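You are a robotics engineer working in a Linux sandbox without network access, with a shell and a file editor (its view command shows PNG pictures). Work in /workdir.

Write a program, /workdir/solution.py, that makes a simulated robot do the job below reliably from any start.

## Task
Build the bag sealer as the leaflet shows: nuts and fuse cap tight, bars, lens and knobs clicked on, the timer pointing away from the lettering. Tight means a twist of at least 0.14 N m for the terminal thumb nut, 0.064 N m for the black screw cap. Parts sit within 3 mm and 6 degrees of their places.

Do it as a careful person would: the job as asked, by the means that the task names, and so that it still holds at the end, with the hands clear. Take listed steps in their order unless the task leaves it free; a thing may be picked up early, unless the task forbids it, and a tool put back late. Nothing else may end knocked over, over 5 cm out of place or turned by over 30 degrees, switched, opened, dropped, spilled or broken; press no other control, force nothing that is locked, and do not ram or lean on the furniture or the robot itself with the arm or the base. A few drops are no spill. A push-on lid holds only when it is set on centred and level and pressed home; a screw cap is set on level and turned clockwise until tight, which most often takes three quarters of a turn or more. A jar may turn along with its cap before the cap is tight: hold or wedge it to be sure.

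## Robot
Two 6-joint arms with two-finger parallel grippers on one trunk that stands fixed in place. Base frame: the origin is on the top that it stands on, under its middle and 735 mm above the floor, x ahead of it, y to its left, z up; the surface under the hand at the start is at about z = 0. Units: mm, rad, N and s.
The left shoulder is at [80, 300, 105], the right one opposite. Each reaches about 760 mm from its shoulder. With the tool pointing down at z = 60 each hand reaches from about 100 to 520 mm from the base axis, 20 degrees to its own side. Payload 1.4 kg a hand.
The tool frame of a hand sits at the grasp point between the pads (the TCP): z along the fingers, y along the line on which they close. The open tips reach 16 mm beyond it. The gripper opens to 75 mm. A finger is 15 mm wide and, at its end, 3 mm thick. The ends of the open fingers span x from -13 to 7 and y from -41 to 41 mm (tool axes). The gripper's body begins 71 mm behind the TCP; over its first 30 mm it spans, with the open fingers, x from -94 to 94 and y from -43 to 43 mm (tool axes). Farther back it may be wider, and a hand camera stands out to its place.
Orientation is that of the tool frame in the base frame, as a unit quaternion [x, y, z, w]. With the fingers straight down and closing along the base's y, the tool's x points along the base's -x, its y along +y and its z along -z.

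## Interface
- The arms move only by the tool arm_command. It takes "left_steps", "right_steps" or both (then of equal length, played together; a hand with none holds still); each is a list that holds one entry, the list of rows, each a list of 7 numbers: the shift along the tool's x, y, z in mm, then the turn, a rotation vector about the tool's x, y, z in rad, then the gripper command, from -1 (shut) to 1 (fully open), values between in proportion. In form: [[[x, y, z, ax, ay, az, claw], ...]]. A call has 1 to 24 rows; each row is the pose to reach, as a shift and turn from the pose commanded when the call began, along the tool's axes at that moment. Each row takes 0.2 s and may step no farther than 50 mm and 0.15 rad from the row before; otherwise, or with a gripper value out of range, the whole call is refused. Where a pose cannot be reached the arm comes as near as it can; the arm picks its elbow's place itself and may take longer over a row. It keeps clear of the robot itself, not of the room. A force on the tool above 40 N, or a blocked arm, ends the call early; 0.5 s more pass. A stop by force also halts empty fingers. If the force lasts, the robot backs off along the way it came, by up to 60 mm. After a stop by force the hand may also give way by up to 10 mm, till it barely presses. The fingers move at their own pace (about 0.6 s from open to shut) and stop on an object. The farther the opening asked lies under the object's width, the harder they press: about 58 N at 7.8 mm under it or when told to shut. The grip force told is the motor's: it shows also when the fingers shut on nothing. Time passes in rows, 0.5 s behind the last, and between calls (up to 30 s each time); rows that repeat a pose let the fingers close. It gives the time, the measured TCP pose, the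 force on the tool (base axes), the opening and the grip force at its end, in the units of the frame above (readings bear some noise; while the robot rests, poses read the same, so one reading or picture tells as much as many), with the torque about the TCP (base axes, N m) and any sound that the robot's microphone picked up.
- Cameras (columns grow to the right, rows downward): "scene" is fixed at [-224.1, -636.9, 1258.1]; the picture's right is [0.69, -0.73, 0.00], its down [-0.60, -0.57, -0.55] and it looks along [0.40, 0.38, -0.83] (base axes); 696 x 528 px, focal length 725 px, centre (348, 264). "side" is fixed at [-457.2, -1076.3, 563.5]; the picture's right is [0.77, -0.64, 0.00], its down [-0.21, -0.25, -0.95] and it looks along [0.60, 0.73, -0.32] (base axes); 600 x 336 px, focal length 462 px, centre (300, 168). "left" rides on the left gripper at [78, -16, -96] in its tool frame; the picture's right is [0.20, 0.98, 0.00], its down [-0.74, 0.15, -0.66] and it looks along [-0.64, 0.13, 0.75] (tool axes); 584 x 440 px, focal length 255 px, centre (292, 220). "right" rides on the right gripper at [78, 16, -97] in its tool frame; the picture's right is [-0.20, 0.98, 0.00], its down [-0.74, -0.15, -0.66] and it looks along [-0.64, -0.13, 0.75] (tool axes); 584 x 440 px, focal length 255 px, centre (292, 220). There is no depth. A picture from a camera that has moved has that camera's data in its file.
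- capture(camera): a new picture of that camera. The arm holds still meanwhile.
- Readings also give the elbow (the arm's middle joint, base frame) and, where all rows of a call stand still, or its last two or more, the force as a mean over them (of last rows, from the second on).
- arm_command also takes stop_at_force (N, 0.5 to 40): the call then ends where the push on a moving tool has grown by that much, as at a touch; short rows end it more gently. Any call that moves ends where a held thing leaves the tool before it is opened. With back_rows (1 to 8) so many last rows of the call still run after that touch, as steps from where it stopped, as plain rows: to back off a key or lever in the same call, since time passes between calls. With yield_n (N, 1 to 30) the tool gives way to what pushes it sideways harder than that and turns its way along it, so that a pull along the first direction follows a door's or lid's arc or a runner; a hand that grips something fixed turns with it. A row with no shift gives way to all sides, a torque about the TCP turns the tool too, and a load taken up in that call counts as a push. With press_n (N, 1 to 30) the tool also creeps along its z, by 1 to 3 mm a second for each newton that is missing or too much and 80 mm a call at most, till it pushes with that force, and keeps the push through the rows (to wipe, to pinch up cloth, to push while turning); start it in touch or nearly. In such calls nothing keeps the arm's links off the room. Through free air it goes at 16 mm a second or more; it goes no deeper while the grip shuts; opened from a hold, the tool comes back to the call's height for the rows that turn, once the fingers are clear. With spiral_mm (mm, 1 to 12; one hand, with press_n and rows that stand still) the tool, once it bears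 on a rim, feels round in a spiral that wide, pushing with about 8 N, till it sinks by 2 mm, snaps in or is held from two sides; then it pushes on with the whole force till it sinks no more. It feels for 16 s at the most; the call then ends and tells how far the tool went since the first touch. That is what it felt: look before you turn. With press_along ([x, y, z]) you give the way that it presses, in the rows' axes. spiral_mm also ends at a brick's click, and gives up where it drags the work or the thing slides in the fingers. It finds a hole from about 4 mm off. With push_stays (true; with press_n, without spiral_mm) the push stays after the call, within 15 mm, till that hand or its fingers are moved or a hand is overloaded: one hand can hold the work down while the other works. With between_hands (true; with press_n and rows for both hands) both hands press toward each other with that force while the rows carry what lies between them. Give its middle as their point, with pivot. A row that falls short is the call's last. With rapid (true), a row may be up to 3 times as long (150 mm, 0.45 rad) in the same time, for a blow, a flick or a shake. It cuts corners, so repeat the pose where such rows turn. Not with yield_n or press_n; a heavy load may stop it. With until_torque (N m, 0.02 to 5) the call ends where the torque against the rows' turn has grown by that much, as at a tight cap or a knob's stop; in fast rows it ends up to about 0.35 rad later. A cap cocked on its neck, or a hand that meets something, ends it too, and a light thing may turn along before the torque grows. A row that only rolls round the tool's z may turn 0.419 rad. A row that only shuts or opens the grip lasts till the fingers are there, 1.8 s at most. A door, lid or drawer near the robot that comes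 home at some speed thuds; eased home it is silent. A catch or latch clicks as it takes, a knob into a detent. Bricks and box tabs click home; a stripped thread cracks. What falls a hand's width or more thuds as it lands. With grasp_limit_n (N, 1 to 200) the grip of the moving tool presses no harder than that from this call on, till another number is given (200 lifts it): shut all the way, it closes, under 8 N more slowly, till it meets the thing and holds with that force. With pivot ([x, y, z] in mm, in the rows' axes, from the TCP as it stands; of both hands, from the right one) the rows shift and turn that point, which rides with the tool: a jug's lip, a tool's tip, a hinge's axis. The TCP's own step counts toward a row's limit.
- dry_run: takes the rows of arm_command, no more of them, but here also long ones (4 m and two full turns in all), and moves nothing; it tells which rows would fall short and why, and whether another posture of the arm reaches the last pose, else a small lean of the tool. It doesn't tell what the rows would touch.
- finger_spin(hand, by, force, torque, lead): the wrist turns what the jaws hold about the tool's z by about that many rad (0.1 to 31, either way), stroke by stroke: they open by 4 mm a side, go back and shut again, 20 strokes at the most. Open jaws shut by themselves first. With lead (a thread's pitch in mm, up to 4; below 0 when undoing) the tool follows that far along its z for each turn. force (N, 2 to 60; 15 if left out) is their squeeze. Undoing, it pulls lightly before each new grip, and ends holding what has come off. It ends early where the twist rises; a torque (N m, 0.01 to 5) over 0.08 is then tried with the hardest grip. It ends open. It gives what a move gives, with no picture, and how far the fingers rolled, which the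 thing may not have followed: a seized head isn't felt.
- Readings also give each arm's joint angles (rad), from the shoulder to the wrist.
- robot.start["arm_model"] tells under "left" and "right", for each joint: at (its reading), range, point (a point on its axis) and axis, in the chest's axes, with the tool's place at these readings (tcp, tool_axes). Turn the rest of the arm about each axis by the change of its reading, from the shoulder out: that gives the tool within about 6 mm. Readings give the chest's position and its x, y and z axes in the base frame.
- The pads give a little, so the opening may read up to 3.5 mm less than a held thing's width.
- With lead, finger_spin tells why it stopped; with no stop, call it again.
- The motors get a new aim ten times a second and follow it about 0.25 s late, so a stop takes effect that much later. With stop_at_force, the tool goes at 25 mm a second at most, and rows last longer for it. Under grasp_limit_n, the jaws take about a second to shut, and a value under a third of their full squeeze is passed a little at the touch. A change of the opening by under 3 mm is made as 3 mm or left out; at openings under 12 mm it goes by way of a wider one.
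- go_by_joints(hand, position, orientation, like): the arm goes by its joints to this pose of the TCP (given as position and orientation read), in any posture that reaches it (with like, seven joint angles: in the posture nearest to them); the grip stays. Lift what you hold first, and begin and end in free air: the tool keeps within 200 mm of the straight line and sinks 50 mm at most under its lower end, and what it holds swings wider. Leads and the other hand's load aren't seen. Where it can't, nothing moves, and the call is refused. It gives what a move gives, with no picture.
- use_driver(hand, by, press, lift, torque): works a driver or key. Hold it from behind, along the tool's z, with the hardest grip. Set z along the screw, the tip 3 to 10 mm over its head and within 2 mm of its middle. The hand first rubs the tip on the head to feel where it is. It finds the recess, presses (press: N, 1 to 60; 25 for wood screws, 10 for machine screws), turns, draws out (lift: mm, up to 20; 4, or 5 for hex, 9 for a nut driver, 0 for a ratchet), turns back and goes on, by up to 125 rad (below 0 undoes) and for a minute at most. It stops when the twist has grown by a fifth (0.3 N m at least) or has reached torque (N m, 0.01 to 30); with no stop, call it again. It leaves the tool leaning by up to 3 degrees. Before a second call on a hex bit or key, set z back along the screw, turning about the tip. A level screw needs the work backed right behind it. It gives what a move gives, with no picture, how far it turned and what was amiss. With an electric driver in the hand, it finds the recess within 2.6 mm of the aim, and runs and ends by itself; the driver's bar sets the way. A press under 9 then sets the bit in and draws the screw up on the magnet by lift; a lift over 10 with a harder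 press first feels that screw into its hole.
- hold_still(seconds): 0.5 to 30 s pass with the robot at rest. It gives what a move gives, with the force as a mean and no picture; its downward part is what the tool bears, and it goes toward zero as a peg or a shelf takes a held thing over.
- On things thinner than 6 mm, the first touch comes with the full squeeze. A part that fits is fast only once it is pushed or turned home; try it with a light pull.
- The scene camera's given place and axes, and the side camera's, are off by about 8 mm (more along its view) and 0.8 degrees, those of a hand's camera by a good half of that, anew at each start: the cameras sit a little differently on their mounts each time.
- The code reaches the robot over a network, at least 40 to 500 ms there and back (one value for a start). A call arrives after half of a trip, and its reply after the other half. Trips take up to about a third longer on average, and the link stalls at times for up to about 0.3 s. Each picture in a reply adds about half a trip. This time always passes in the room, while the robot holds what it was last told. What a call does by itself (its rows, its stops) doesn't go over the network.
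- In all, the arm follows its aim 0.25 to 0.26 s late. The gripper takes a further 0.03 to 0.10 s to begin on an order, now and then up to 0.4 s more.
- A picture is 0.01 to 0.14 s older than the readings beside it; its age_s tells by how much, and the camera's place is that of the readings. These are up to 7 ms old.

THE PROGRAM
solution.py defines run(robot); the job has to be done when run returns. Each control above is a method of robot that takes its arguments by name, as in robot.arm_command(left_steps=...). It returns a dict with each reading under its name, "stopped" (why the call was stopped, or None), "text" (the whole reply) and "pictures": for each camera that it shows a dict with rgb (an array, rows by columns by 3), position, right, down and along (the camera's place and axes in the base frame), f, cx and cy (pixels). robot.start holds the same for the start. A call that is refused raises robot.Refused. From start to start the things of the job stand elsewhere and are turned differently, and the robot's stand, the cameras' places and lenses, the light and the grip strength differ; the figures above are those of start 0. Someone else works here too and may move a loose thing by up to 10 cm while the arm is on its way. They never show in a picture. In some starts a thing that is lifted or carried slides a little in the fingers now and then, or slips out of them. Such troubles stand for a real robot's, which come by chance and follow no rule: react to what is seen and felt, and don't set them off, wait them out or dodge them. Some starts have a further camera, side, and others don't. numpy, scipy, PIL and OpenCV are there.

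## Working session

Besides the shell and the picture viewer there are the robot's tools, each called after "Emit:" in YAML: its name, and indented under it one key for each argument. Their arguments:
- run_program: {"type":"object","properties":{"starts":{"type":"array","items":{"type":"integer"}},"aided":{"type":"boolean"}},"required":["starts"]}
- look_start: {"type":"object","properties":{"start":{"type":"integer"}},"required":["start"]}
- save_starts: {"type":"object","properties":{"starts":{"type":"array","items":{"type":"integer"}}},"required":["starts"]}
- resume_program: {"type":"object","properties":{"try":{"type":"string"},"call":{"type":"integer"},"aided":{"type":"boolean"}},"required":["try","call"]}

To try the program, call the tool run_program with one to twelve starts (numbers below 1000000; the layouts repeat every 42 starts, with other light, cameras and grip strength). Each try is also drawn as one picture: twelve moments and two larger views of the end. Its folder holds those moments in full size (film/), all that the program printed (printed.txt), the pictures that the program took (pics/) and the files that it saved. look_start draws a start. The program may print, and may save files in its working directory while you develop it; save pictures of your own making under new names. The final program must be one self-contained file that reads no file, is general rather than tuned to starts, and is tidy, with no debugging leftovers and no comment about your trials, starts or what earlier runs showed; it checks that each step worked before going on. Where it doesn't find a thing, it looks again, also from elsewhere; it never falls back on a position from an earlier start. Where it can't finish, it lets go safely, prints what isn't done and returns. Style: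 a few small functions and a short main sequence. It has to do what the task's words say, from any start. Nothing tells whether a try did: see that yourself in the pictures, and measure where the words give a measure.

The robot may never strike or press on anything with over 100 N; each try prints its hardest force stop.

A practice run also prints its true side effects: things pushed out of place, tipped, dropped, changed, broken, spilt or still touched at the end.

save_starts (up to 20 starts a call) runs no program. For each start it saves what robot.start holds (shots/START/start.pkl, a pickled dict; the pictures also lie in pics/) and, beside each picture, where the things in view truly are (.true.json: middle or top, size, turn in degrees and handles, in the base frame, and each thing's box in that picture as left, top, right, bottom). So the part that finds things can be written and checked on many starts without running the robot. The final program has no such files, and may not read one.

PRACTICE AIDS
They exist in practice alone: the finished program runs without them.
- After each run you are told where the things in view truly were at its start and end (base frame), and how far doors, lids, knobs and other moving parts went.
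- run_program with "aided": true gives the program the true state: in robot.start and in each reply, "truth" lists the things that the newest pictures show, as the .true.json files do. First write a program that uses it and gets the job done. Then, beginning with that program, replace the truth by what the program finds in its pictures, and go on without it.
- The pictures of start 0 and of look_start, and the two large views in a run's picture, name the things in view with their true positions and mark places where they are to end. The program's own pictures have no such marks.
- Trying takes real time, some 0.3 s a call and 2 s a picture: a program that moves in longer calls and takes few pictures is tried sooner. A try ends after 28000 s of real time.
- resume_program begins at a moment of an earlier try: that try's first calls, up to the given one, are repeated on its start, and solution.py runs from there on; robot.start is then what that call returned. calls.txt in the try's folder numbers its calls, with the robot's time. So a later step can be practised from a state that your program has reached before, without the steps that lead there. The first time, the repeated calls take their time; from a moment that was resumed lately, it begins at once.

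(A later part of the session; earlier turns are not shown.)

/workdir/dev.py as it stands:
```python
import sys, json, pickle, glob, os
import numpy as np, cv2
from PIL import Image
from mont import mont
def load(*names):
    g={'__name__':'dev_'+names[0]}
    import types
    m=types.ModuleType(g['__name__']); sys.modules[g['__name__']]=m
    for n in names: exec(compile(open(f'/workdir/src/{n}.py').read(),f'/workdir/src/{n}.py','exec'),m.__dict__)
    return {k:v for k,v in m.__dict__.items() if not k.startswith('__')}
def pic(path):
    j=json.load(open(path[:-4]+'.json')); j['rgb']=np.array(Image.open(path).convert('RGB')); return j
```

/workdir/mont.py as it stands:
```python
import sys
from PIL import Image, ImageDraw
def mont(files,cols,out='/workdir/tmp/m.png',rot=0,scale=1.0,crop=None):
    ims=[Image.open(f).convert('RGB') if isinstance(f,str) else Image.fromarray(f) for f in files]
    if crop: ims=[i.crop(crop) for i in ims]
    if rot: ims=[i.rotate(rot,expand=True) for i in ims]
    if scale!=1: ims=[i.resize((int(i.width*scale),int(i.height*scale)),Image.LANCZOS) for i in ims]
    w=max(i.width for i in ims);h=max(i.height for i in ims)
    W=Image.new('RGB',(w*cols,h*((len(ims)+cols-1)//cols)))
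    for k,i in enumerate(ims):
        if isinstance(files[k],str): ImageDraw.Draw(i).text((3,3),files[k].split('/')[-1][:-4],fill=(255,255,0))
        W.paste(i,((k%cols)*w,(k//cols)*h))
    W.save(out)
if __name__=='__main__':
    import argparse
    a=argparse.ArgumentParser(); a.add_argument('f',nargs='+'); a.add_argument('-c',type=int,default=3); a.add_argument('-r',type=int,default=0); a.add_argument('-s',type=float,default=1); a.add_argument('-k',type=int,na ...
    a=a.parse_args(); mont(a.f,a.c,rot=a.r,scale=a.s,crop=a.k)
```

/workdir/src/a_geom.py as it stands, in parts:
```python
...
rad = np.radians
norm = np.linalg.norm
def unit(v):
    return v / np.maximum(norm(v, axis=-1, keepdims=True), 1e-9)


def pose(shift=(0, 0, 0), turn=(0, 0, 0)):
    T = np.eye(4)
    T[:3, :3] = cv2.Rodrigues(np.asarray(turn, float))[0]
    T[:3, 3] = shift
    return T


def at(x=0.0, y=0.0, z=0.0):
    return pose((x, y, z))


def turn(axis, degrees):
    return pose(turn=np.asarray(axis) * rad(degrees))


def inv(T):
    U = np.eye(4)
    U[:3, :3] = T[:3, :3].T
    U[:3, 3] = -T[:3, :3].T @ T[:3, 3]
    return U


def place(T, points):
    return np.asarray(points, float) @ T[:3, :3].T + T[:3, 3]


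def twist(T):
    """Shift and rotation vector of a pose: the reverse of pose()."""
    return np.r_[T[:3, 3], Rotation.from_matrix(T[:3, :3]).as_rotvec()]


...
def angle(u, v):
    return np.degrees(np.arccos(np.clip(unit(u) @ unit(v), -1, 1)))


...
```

View /workdir/tmp/m.png

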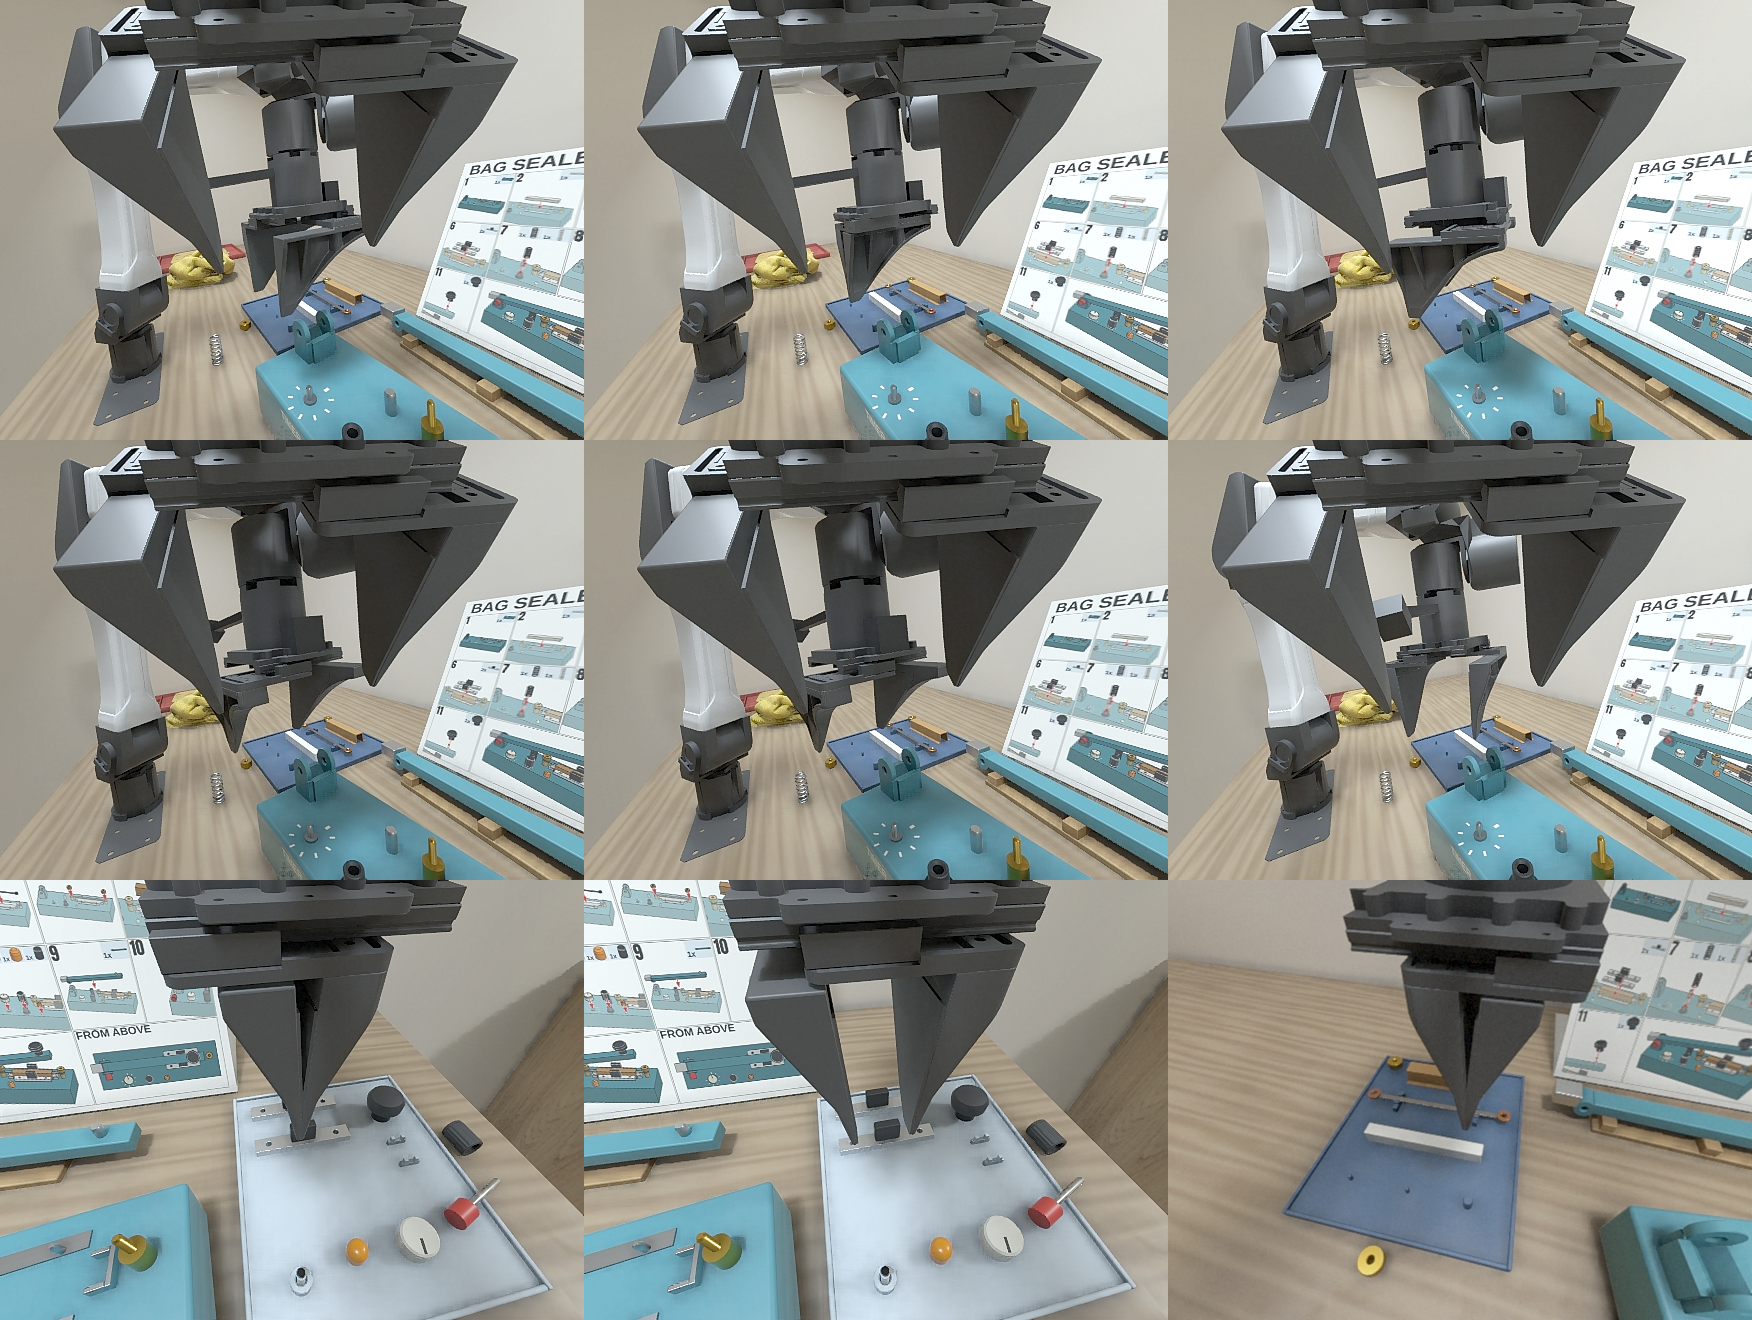

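```bash
cd /workdir; d=runs/011_start0; python3 - <<E
from dev import *
def c(n,b,s):
    i=pickle.load(open('$d/%s.pkl'%n,'rb'))[0]['rgb'][::-1,::-1]; i=(255*(i/255.)**.55).astype(np.uint8)
    return cv2.resize(i[b[1]:b[3],b[0]:b[2]],None,fx=s,fy=s,interpolation=cv2.INTER_CUBIC)
mont([c('g0_right',(235,185,375,325),4.5),c('g2_right',(210,185,360,325),4.2),c('g6_right',(200,150,350,305),4),c('f4_right',(205,60,400,275),2.9),c('f2_right',(155,60,450,275),2.1),c('g3_right',(205,175,375,320),3.7)],3)
E
```

```text
(no output)
```

View /workdir/tmp/m.png

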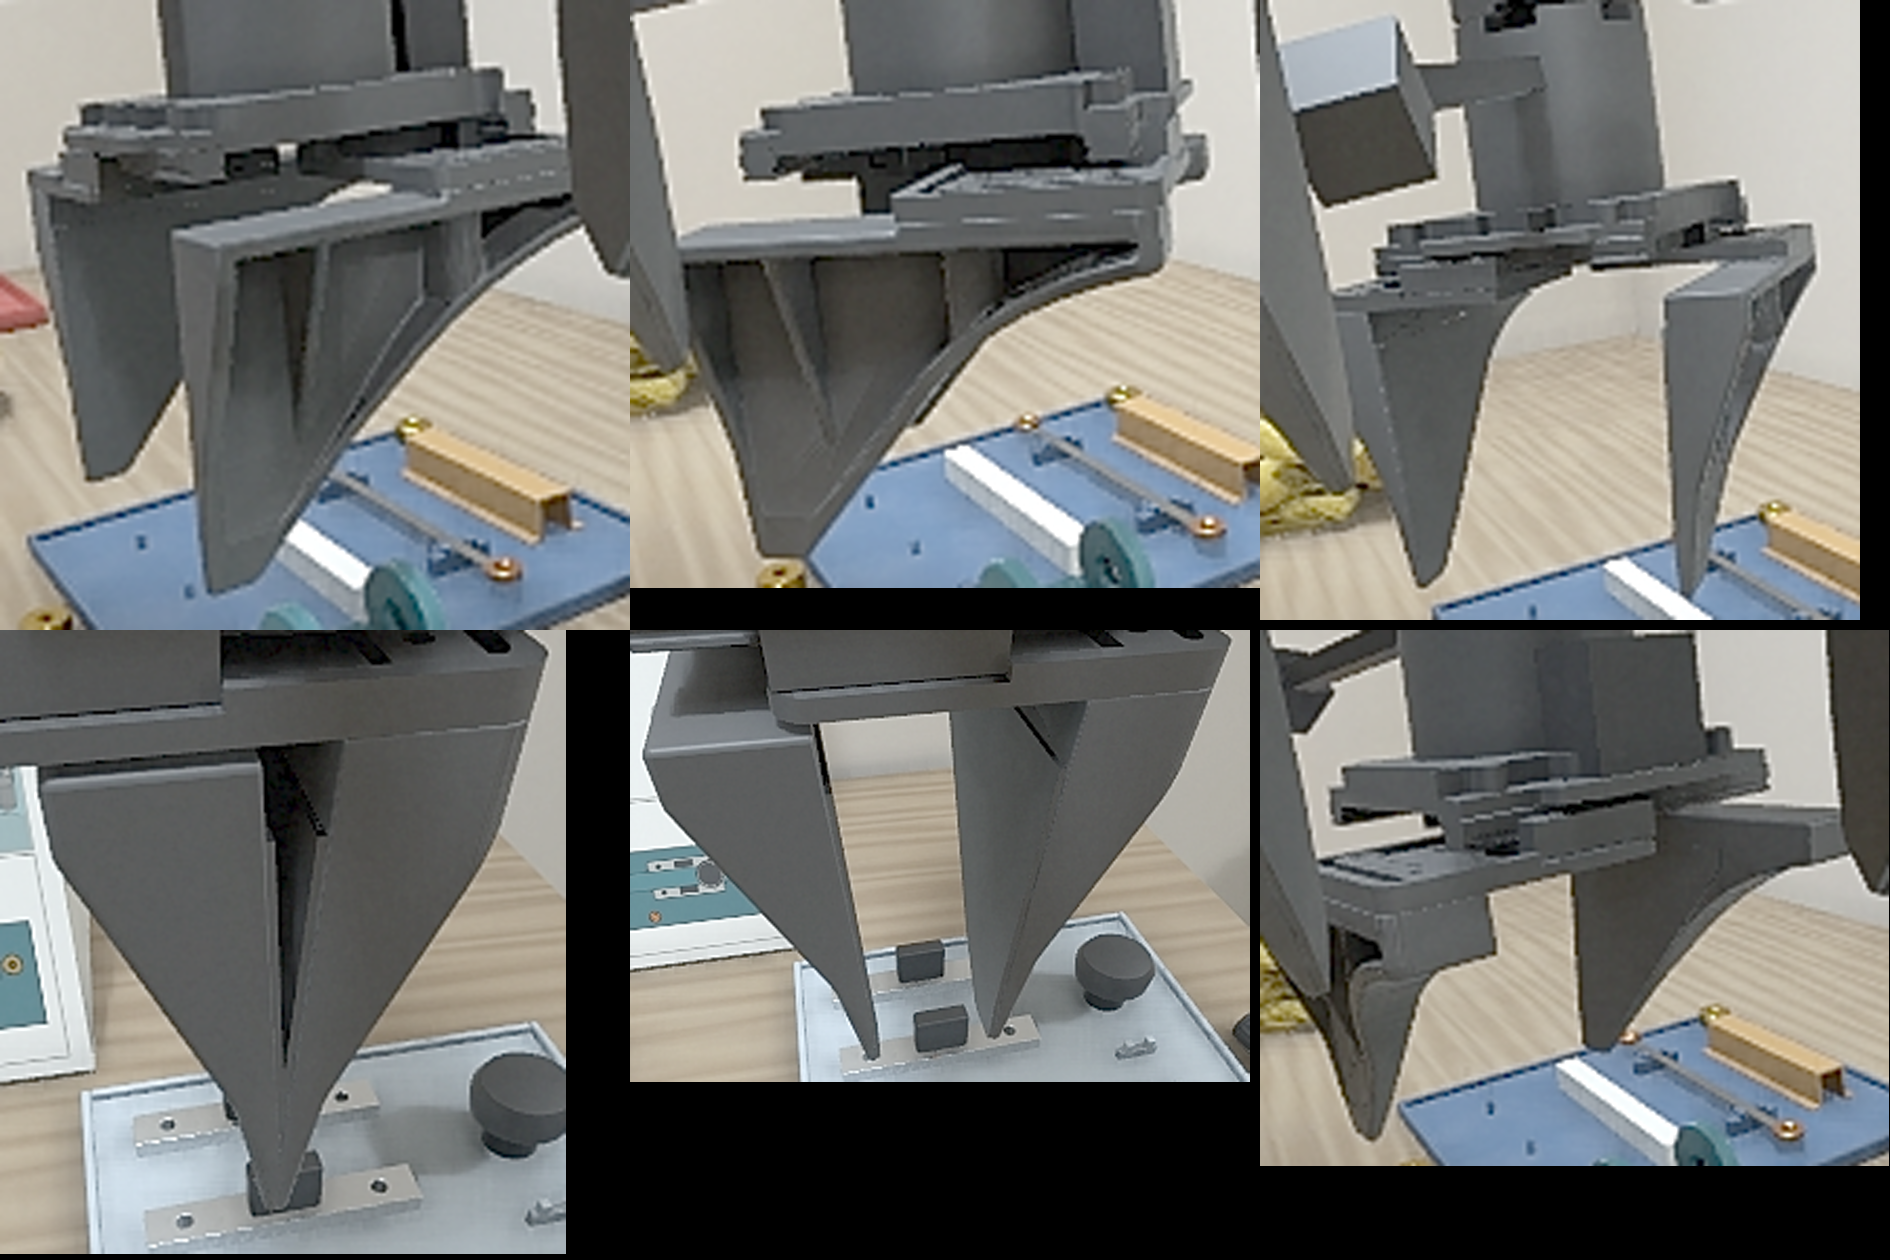

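```bash
cd /workdir
cat > src/b_kin.py <<'E'


# ---------------------------------------------------------------- kinematics

JOINTS = [0, 1, 3, 4, 5, 6]
DOWN = turn(Y, 180)


def turns(axis, angles):
    return Rotation.from_rotvec(np.outer(angles, axis)).as_matrix()


class Chain:
    """One arm: a swivel, three parallel joints and a wrist of two crossing axes."""

    def __init__(self, model, chest):
        self.zero = np.array(model["at"])[JOINTS]
        self.limits = np.array(model["range"])[JOINTS]
        self.axes = unit(np.array(model["axis"])[JOINTS])
        self.points = np.array(model["point"])[JOINTS] + chest
        self.tool = pose(np.add(model["tcp"], chest), Rotation.from_matrix(np.transpose(model["tool_axes"])).as_rotvec())
        square = np.r_[0, self.zero[1:4], np.pi / 2, 0]
        self.tool, self.axes, self.points = self.links(square)
        self.zero = square
        along = np.linalg.lstsq(np.c_[self.axes[4], -self.axes[5]], self.points[5] - self.points[4], rcond=None)[0]
        self.wrist = self.points[4] + along[0] * self.axes[4]

    def links(self, q):
        """The tool's pose, and each joint's axis and a point on it."""
        T, axes, points = np.eye(4), [], []
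        for axis, point, change in zip(self.axes, self.points, q - self.zero):
            axes.append(T[:3, :3] @ axis)
            points.append(place(T, point))
            step = pose(turn=axis * change)
            step[:3, 3] = point - step[:3, :3] @ point
            T = T @ step
        return T @ self.tool, np.array(axes), np.array(points)

    def forward(self, q):
        return self.links(q)[0]

    def jacobian(self, q):
        """Twist of the tool, in its own axes, for each joint."""
        T, axes, points = self.links(q)
        return np.hstack([np.cross(axes, T[:3, 3] - points) @ T[:3, :3], axes @ T[:3, :3]]).T

    def solve(self, poses):
        """Joint angles for many poses, and how far each is inside the joints' ranges."""
        M = np.reshape(poses, (-1, 4, 4)) @ inv(self.tool)
        wrist = M[:, :3, :3] @ self.wrist + M[:, :3, 3]
        out = wrist - self.points[0]
        swivel = np.arctan2(out[:, 1], out[:, 0])
        R = turns(Z, -swivel) @ M[:, :3, :3]
        basis = Rotation.from_matrix(np.c_[self.axes[4], self.axes[1], np.cross(self.axes[4], self.axes[1])])
        pitch, lean, roll = (basis.inv() * Rotation.from_matrix(R) * basis).as_euler("YXZ").T
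        flat = lambda v: v[..., 0] - 1j * v[..., 2]
        shoulder, elbow, hand = flat(self.points[1:4] - self.points[0])
        reach = np.hypot(out[:, 0], out[:, 1]) - 1j * out[:, 2] - shoulder
        reach -= (flat(self.wrist - self.points[0]) - hand) * np.exp(1j * pitch)
        upper, fore = elbow - shoulder, hand - elbow
        cosine = (abs(reach) ** 2 - abs(upper) ** 2 - abs(fore) ** 2) / (2 * abs(upper * fore))
        bend = np.arccos(np.clip(cosine, -1, 1)) - np.angle(fore / upper)
        lift = np.angle(reach / (upper + fore * np.exp(1j * bend)))
        roll *= np.sign(basis.apply(Z) @ self.axes[5])
        q = self.zero + np.c_[swivel * self.axes[0, 2], lift, bend, pitch - lift - bend, lean, roll]
        room = np.minimum(q - self.limits[:, 0], self.limits[:, 1] - q).min(1)
        return q, np.minimum(room, 3 * (1 - abs(cosine)))
E
python3 - <<'E'
from dev import *
globals().update(load('a_geom','b_kin'))
import time
S=pickle.load(open('shots/3/start.pkl','rb'))
for h in('left','right'):
    c=Chain(S['arm_model'][h],np.array(S['chest position']))
    rng=np.random.default_rng(0)
    Q=c.zero+rng.uniform(-.5,.5,(200,6))*[2,1,1,1,2,3]
    T=np.array([c.forward(q) for q in Q]); t=time.time(); q,room=c.solve(T); print(time.time()-t,np.abs(q-Q).max(0))
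    print(np.round(place(inv(c.tool),c.wrist),1), np.round(c.points,1).tolist())
E
cat > src/x_arm0.py <<'E'
import pickle,time
LOG=open('log.txt','w')
def log(*a): print(*a,file=LOG,flush=True)
def ori(p,pitch=0,yaw=0,roll=0):
    return pose(p)@turn(Z,yaw)@turn(Y,-pitch)@turn(Z,roll)@DOWN
class Arm:
    def __init__(s,robot,side):
        s.r=robot; s.side=side; s.last=robot.start; s.claw=1.0
        s.chain=Chain(robot.start['arm_model'][side],np.array(robot.start['chest position']))
        s.aim=s.read()
    def q(s): return np.array(s.last[s.side+'_joint angles'])[JOINTS]
    def read(s): return pose(s.last[s.side+'_position'],Rotation.from_quat(s.last[s.side+'_orientation']).as_rotvec())
    def send(s,poses,**kw):
        for i in range(0,len(poses),24):
            rows=[[*map(float,twist(inv(s.aim)@T)),s.claw] for T in poses[i:i+24]]
            s.last=s.r.arm_command(**{s.side+'_steps':[rows]},**kw)
            s.aim=poses[i:i+24][-1]
            if s.last['stopped'] or 'out of reach' in s.last['text']:
                log('STOP',s.last['stopped'],[l for l in s.last['text'].split('\n') if 'reach' in l]); s.aim=s.read(); return False
        return True
    def go(s,T,hold=0):
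        (q0,q1),room=s.chain.solve([s.aim,T])
        if room[1]<0.01: log('unreachable',np.round(T[:3,3]),room[1]); return False
        n=int(max(1,np.abs(q1-q0).sum()/0.13,norm(T[:3,3]-s.aim[:3,3])/35))+1
        return s.send([s.chain.forward(q0+(q1-q0)*k/n) for k in range(1,n+1)]+[T]*hold)
E
cat > src/e1.py <<'E'
H=np.array([8,17,11,10,13,14])/1000
def run(robot):
    rng=np.random.default_rng(0)
    A=Arm(robot,'right')
    for p,roll in (([330.,-200,120],0),([330.,-380,90],60)):
      T0=ori(p,0,0,roll); A.go(T0)
      sg=np.array([1,1,1,-1,1,1])
      for name,m,seq in (('A',.012,[-1,-1,1,1,1,0]),('B',.010,[-.5,-1,-1,-.3,.4,.8,1,1,0]),('C',.02,[-.5,-1,-1,-.5,0,.5,.8,1,1,0])):
        for k in range(3):
            T=at(*rng.uniform(-4,4,3))@T0; out=[]
            for it in range(6):
                q=A.chain.solve([A.read(),T,A.aim])[0]; e=q[1]-q[0]
                d=T[:3,3]-A.read()[:3,3]
                if it: out.append('%s%4.1f %4.1f %4.1f'%(''.join('x' if u else '.' for u in use),*d))
                use=np.abs(e)>np.array([1.2,2.5,2.5,2.5,3,5])/1000
                if it==0: use[:]=True
                c=q[2]+e*use
                A.send([A.chain.forward(c+use*sg*(a*H+(m*a if a<0 else 0))) for a in seq])
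            log(name,' | '.join(out))
E
cat src/a_geom.py src/b_kin.py src/x_arm0.py src/e1.py > solution.py
```

```text
0.0024831295013427734 [0.0001165  0.00042767 0.00085173 0.00035985 0.00016392 0.00023279]
[ -44.    -0.  -166.3] [[59.9, 300.1, 64.3], [79.9, 300.0, 105.2], [191.9, 300.1, 344.3], [444.0, 300.1, 352.8], [482.5, 300.1, 278.4], [442.6, 300.2, 243.6]]
0.0019860267639160156 [8.89298436e-05 3.46957332e-04 6.81243817e-04 3.32785085e-04
 7.41783142e-05 1.40374410e-04]
[ -44.1   -0.  -166.4] [[59.9, -299.9, 64.3], [79.9, -299.9, 105.2], [195.3, -299.9, 342.7], [446.9, -299.9, 360.7], [484.9, -299.9, 286.0], [444.8, -299.9, 251.4]]
```

Emit:
run_program:
  starts: [5]

```text
start 5: the program ran to its end; ended at 281 s after 110 calls; force stops 0; side effects: none; picture: runs/012_start5/film.png
truly, at the start (base frame, mm): sealer body middle [325.0, 133.0, 53.0], turned -91.0 degrees; white insulator bar middle [363.0, 461.0, 14.0], turned -84.0 degrees; heating strip middle [416.0, 467.0, 17.0], turned -84.0 degrees; brown non-stick cover middle [468.0, 472.0, 16.0], turned -84.0 degrees; return spring middle [142.0, 347.0, 21.0], turned 77.0 degrees; sealer arm middle [463.0, 124.0, 31.0], turned -86.0 degrees; red hinge pin middle [333.0, -289.0, 15.0], turned 107.0 degrees; fuse middle [276.0, -127.0, 22.0], turned -93.0 degrees; terminal thumb nut middle [278.0, 496.0, 13.0], turned 95.0 degrees; terminal thumb nut middle [469.0, 388.0, 13.0], turned 29.0 degrees; clamp bar middle [394.0, -163.0, 21.0], turned -93.0 degrees; clamp bar middle [442.0, -165.0, 21.0], turned -93.0 degrees; black push knob middle [425.0, -276.0, 23.0], turned 129.0 degrees; black screw cap middle [253.0, -265.0, 18.0], turned 176.0 degrees; orange lamp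 lens middle [303.0, -214.0, 14.0], turned -96.0 degrees; white timer knob middle [252.0, -193.0, 15.0], turned -92.0 degrees
truly, at the end (base frame, mm): sealer body middle [325.0, 133.0, 53.0], turned -91.0 degrees; white insulator bar middle [363.0, 461.0, 14.0], turned -84.0 degrees; heating strip middle [416.0, 467.0, 17.0], turned -84.0 degrees; brown non-stick cover middle [468.0, 472.0, 16.0], turned -84.0 degrees; return spring middle [142.0, 347.0, 21.0], turned 77.0 degrees; sealer arm middle [463.0, 124.0, 31.0], turned -86.0 degrees; red hinge pin middle [333.0, -289.0, 15.0], turned 107.0 degrees; terminal thumb nut middle [278.0, 496.0, 13.0], turned 95.0 degrees; terminal thumb nut middle [469.0, 388.0, 13.0], turned 29.0 degrees; clamp bar middle [394.0, -163.0, 21.0], turned -93.0 degrees; clamp bar middle [442.0, -165.0, 21.0], turned -93.0 degrees; black push knob middle [425.0, -276.0, 23.0], turned 129.0 degrees; black screw cap middle [253.0, -265.0, 18.0], turned 176.0 degrees; orange lamp lens middle [303.0, -214.0, 14.0], turned -96.0 degrees; white timer knob middle [252.0, -193.0, 15.0], turned -92.0 degrees; sealer parts tray middle [384.0, 463.0, 9.0], turned -84.0 degrees
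```

```bash
cd /workdir; d=$(ls -d runs/* | tail -1); echo $d; cat $d/log.txt
```

```text
runs/012_start5
A xxxxxx 1.5  1.2 -2.4 | xxxxxx 0.7 -0.8  0.7 | xx.... 0.1  0.7  0.5 | .x.x.. 0.4  1.1 -0.9 | x..x..-0.2 -1.0 -0.7
A xxxxxx-3.3 -1.6 -1.4 | .xxx.. 0.2  0.4 -0.4 | xxxx.. 1.3  0.8  3.6 | x.xx..-0.9 -0.9 -2.3 | ..xx..-0.4 -1.0 -2.4
A xxxxxx-0.1 -0.9  3.3 | xx...x-1.0  3.5 -1.3 | xxxx.x 1.1 -2.0 -1.1 | xxx..x-0.6  0.5 -1.7 | xx....-1.2  0.5  3.4
B xxxxxx 1.6  0.4  0.4 | ..x... 1.1  0.4 -0.2 | .xx...-0.6  0.1 -1.6 | x.x... 1.0 -0.9 -0.8 | x..x..-1.3  0.4 -0.4
B xxxxxx 0.2  0.2  2.4 | xxxxx.-2.2  0.2 -1.6 | x.x... 1.9  0.8  1.3 | ..x... 1.0  0.8  0.8 | ...... 0.6  0.8  0.8
B xxxxxx-1.4 -1.5 -3.1 | xxx... 2.3 -0.1  0.7 | xxx... 0.6  1.0 -0.3 | x..xx.-1.3 -0.1 -0.2 | x..xxx 0.1 -0.3 -0.3
C xxxxxx 0.6  0.2  0.8 | ..x..x-1.3 -0.2 -1.4 | ..x... 0.9  0.2  0.6 | ...... 0.8  0.3  0.6 | ...... 0.8  0.3  0.6
C xxxxxx 0.5 -0.1  0.7 | .x.x..-0.7 -0.3  0.1 | ...x.. 0.7 -0.0 -0.3 | ...x.. 0.7  0.2 -0.4 | ...x.. 0.9  0.2 -0.4
C xxxxxx-2.2  0.7 -0.7 | xxx... 2.5 -0.1  0.3 | xxxx..-0.5 -1.2 -0.5 | xx.x.. 0.1  0.8  0.4 | x..... 0.4 -0.2  0.5
A xxxxxx-1.6  1.4 -2.1 | xxxxxx-0.7  0.3 -0.6 | x....x 0.2  1.0 -0.7 | xx....-0.6 -1.6 -1.0 | xx..xx 0.3  0.6 -0.4
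A xxxxxx 2.2  0.5  1.5 | xxxxx. 0.6 -0.5 -0.8 | ...x..-0.7  0.6 -0.4 | x..x..-0.3 -1.1 -0.5 | x..... 0.1  0.7 -0.5
A xxxxxx-0.2  1.1  0.6 | xxx.xx 1.8  1.0  0.6 | x.x...-1.7  0.1 -2.2 | ..x... 0.8 -0.3 -0.0 | .xx... 0.7 -1.1  0.7
B xxxxxx 0.5 -0.2  0.7 | ...... 0.5  0.0  0.6 | x.....-0.0 -1.7  0.6 | x.x...-1.5  0.0 -0.9 | ...x..-0.8  0.1 -1.0
B xxxxxx 1.8 -0.2  1.7 | x.xxxx-0.3  1.2 -1.4 | x.xxxx-0.9 -1.3 -1.2 | x.xx.. 1.2 -0.2  1.1 | ..xx.. 0.3  0.1  0.7
B xxxxxx-0.1  1.6 -1.3 | x.xx..-1.1 -0.4 -1.0 | x.x... 1.5 -1.4  1.3 | x.x...-0.8  1.3 -1.3 | x.x...-0.0 -0.2 -0.2
C xxxxxx 0.2  0.8 -1.1 | x.xx..-1.2 -0.3 -1.0 | x.x... 2.2  1.2  1.4 | x.x... 0.9 -0.4  0.7 | x..... 0.8 -0.2  0.6
C xxxxxx-0.0 -0.6  0.5 | x.xx.. 0.7  0.6  0.7 | x.xx..-0.0 -0.8 -2.1 | x.xx..-0.0  0.2  0.6 | ..xx..-0.3 -0.0 -2.0
C xxxxxx 0.0  0.0 -0.0 | xx..xx 0.4 -0.2 -0.2 | xx.... 0.7  0.1  2.4 | .xx... 0.9  0.4  0.1 | .xx...-2.9  1.0 -1.3
```

```bash
cd /workdir; cat > src/e1.py <<'E'
H=np.array([8,17,11,10,13,14])/1000
def run(robot):
    A=Arm(robot,'right')
    A.go(ori([330.,-300,100],0,0,0)); c=A.chain.solve(A.aim)[0][0]; sg=np.array([1,1,1,-1,1,1])
    A.send([A.chain.forward(c+sg*(a*H+(.02*a if a<0 else 0))) for a in [-.5,-1,-1,-.5,0,.5,.8,1,1,0]])
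    for j in (0,3,4,2):
        J=A.chain.jacobian(c)[:3,j]; J=A.aim[:3,:3]@J
        for hold,amps in ((1,(1,1.2,1.4,1.6,1.8,2,2.4,2.8)),(10,(.6,.8,1.0))):
          out=[]
          for a in amps:
            o=[]
            for s in (1,1,-1,-1):
                p0=A.read()[:3,3]; c=c.copy(); d=np.eye(6)[j]
                A.send([A.chain.forward(c+d*s*a*H)]*hold+[A.chain.forward(c)])
                dp=A.read()[:3,3]-p0; dq=dp@J/(J@J); c=c+d*dq; A.send([A.chain.forward(c)]) if abs(dq)>.002 else 0
                o.append('%.1f'%(s*dq*1000))
            out.append(f'{a}: '+' '.join(o))
          log('j',j+1,'hold',hold,' | '.join(out))
E
cat src/a_geom.py src/b_kin.py src/x_arm0.py src/e1.py > solution.py
```

```text
(no output)
```

Emit:
run_program:
  starts: [5]

```text
start 5: the program ran to its end; ended at 348 s after 210 calls; force stops 0; side effects: none; picture: runs/013_start5/film.png
truly, at the start (base frame, mm): sealer body middle [325.0, 133.0, 53.0], turned -91.0 degrees; white insulator bar middle [363.0, 461.0, 14.0], turned -84.0 degrees; heating strip middle [416.0, 467.0, 17.0], turned -84.0 degrees; brown non-stick cover middle [468.0, 472.0, 16.0], turned -84.0 degrees; return spring middle [142.0, 347.0, 21.0], turned 77.0 degrees; sealer arm middle [463.0, 124.0, 31.0], turned -86.0 degrees; red hinge pin middle [333.0, -289.0, 15.0], turned 107.0 degrees; fuse middle [276.0, -127.0, 22.0], turned -93.0 degrees; terminal thumb nut middle [278.0, 496.0, 13.0], turned 95.0 degrees; terminal thumb nut middle [469.0, 388.0, 13.0], turned 29.0 degrees; clamp bar middle [394.0, -163.0, 21.0], turned -93.0 degrees; clamp bar middle [442.0, -165.0, 21.0], turned -93.0 degrees; black push knob middle [425.0, -276.0, 23.0], turned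 129.0 degrees; black screw cap middle [253.0, -265.0, 18.0], turned 176.0 degrees; orange lamp lens middle [303.0, -214.0, 14.0], turned -96.0 degrees; white timer knob middle [252.0, -193.0, 15.0], turned -92.0 degrees
truly, at the end (base frame, mm): sealer body middle [325.0, 133.0, 53.0], turned -91.0 degrees; white insulator bar middle [363.0, 461.0, 14.0], turned -84.0 degrees; heating strip middle [416.0, 467.0, 17.0], turned -84.0 degrees; brown non-stick cover middle [468.0, 472.0, 16.0], turned -84.0 degrees; return spring middle [142.0, 347.0, 21.0], turned 77.0 degrees; sealer arm middle [463.0, 124.0, 31.0], turned -86.0 degrees; red hinge pin middle [333.0, -289.0, 15.0], turned 107.0 degrees; terminal thumb nut middle [278.0, 496.0, 13.0], turned 95.0 degrees; terminal thumb nut middle [469.0, 388.0, 13.0], turned 29.0 degrees; clamp bar middle [394.0, -163.0, 21.0], turned -93.0 degrees; clamp bar middle [442.0, -165.0, 21.0], turned -93.0 degrees; black push knob middle [425.0, -276.0, 23.0], turned 129.0 degrees; black screw cap middle [253.0, -265.0, 18.0], turned 176.0 degrees; orange lamp lens middle [303.0, -214.0, 14.0], turned -96.0 degrees; white timer knob middle [252.0, -193.0, 15.0], turned -92.0 degrees; sealer fittings tray middle [352.0, -196.0, 9.0], turned -93.0 degrees
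```

```bash
cd /workdir; d=$(ls -d runs/* | tail -1); echo $d; cat $d/log.txt
```

```text
runs/013_start5
j 1 hold 1 1: 0.0 0.7 0.4 -0.0 | 1.2: 0.4 -1.1 -0.4 0.0 | 1.4: 1.1 -0.4 -0.7 0.7 | 1.6: -1.1 1.5 1.5 -0.0 | 1.8: 2.2 0.0 -0.0 0.7 | 2: 0.4 -0.4 -0.4 -0.0 | 2.4: -0.0 1.9 1.5 3.3 | 2.8: 2.2 1.1 0.7 1.9
j 1 hold 10 0.6: -0.4 -0.4 0.0 -0.4 | 0.8: 1.5 0.4 0.7 0.7 | 1.0: 1.9 1.1 0.7 0.7
j 4 hold 1 1: -0.4 0.5 0.0 -0.1 | 1.2: -0.5 0.4 0.8 -0.4 | 1.4: -0.4 -0.4 -0.0 0.8 | 1.6: 1.2 -2.1 0.8 0.1 | 1.8: 0.4 -0.1 0.4 -0.0 | 2: 0.4 0.0 0.8 -0.1 | 2.4: 0.8 0.0 3.2 2.5 | 2.8: 2.4 3.8 6.6 5.0
j 4 hold 10 0.6: 0.9 -0.9 0.0 -0.0 | 0.8: 0.4 -0.0 0.8 0.5 | 1.0: 0.4 0.9 1.7 0.8
j 5 hold 1 1: -0.6 1.8 0.0 1.2 | 1.2: 3.6 1.8 0.6 1.8 | 1.4: -1.8 1.2 -0.0 -0.6 | 1.6: -1.2 0.0 -3.0 -0.6 | 1.8: 1.8 1.8 3.0 -0.0 | 2: 4.2 0.6 0.6 1.8 | 2.4: 5.4 3.6 2.4 5.4 | 2.8: 6.0 2.4 5.4 6.6
j 5 hold 10 0.6: 4.2 3.0 1.2 -1.8 | 0.8: -3.0 -1.2 4.8 -1.2 | 1.0: 1.2 -0.0 -1.8 -0.0
j 3 hold 1 1: -0.0 2.8 -0.2 0.0 | 1.2: 0.2 0.2 -0.0 0.2 | 1.4: 0.0 0.2 -0.2 0.2 | 1.6: 1.2 -0.0 0.0 0.4 | 1.8: 0.0 0.0 0.2 0.2 | 2: 0.2 0.0 -0.0 2.1 | 2.4: 2.6 2.0 0.2 -0.0 | 2.8: 16.4 10.7 1.4 1.8
j 3 hold 10 0.6: 0.6 0.2 0.5 0.4 | 0.8: -0.2 0.5 0.6 1.1 | 1.0: 0.9 0.0 0.9 0.2
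```

```bash
cd /workdir
cat > src/e1.py <<'E'
def run(robot):
    arms={s:Arm(robot,s) for s in('left','right')}; D=[]; truth={}
    def shot(A,T,tag):
        if A.go(T,hold=1):
            r=robot.capture(camera=A.side); p=dict(r['pictures'][A.side]); p['rgb']=cv2.imencode('.png',p['rgb'])[1]
            for t in r['truth']: truth[(t['name'],tuple(np.round(np.array(t['centre'][:2])/4)))]=t
            D.append(dict(tag=tag,side=A.side,pic=p,read=A.read(),q=A.q(),aim=A.aim,truth=r['truth'],force=A.last[A.side+'_wrist_force']))
    def polar(s,az,r,z,pitch,roll=0):
        k=1 if s=='left' else -1; a=rad(az*k)
        return ori([60+r*np.cos(a),300*k+r*np.sin(a),z],pitch,az*k,roll*k)
    for s,A in arms.items():
        for v in [(0,340,175,9),(0,430,150,13),(25,430,150,13),(40,340,175,9),(15,340,175,9),(35,230,175,5),(30,180,165,3,100),(-10,230,175,5),(-30,180,165,3,-100),(-55,230,175,5),(-70,330,175,9),(-45,340,175,9),(-30,430,150,13),(-15,340,175,9),(20,300,175,9)]:
            shot(A,polar(s,*v),'survey')
    T=list(truth.values()); b=[t for t in T if t['name']=='sealer body'][0]; B=at(*b['centre'][:2])@turn(Z,b['yaw'])
    rng=np.random.default_rng(int(b['centre'][0]))
    for s,A in arms.items():
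        k=1 if s=='left' else -1; base=np.array([60,300*k]); n=0
        def near(p,roll,pitches=(0,10,20)):
            d=p[:2]-base; az=np.degrees(np.arctan2(d[1],d[0]))
            for pitch in pitches:
                U=ori(p,pitch,az,roll)
                if A.chain.solve(U)[1][0]>.06: return U
        for x in np.array([-150,-150,-100,-60,-20,30,70,110,150,150]):
            p=place(B,[x,rng.uniform(-25,35),0])+[0,0,150 if x<-40 else 135]; U=near(p,rng.uniform(-90,90))
            if U is not None: shot(A,U,'body')
        A.go(polar(s,-10,300,175,9))
        for t in T:
            c=np.array(t['centre'])
            if 'tray' in t['name'] or 'body' in t['name'] or (c[1]-b['centre'][1])*k<0 or norm(c[:2]-base)<140: continue
            if 'arm' in t['name']: continue
            z=140 if abs(place(inv(B),c)[0])<265 and abs(place(inv(B),c)[1])<140 else 75
            Us=[near(np.r_[c[:2],z],roll) for roll in (-55,55)]
            if any(U is None for U in Us): continue
            A.go(at(0,0,max(0,135-z))@near(np.r_[c[:2],z],-55,(20,)))
            for U in Us: shot(A,U,t['name'])
            A.go(at(0,0,max(0,135-z))@near(np.r_[c[:2],z],55,(20,)))
        a=[t for t in T if t['name']=='sealer arm'][0]; U=at(*a['centre'][:2])@turn(Z,a['yaw'])
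        for x,roll in ((-140,-60),(-110,30),(0,0),(110,-30),(130,50)):
            V=near(place(U,[x,-15,125]),roll,(0,10,20,30))
            if V is not None: shot(A,V,'sealer arm')
        A.go(polar(s,-20,330,175,9)); A.go(polar(s,20,300,175,9))
    pickle.dump(dict(views=D,truth=list(truth.values()),model=robot.start['arm_model']),open('data.pkl','wb'))
E
cat src/a_geom.py src/b_kin.py src/x_arm0.py src/e1.py > solution.py
```

```text
(no output)
```

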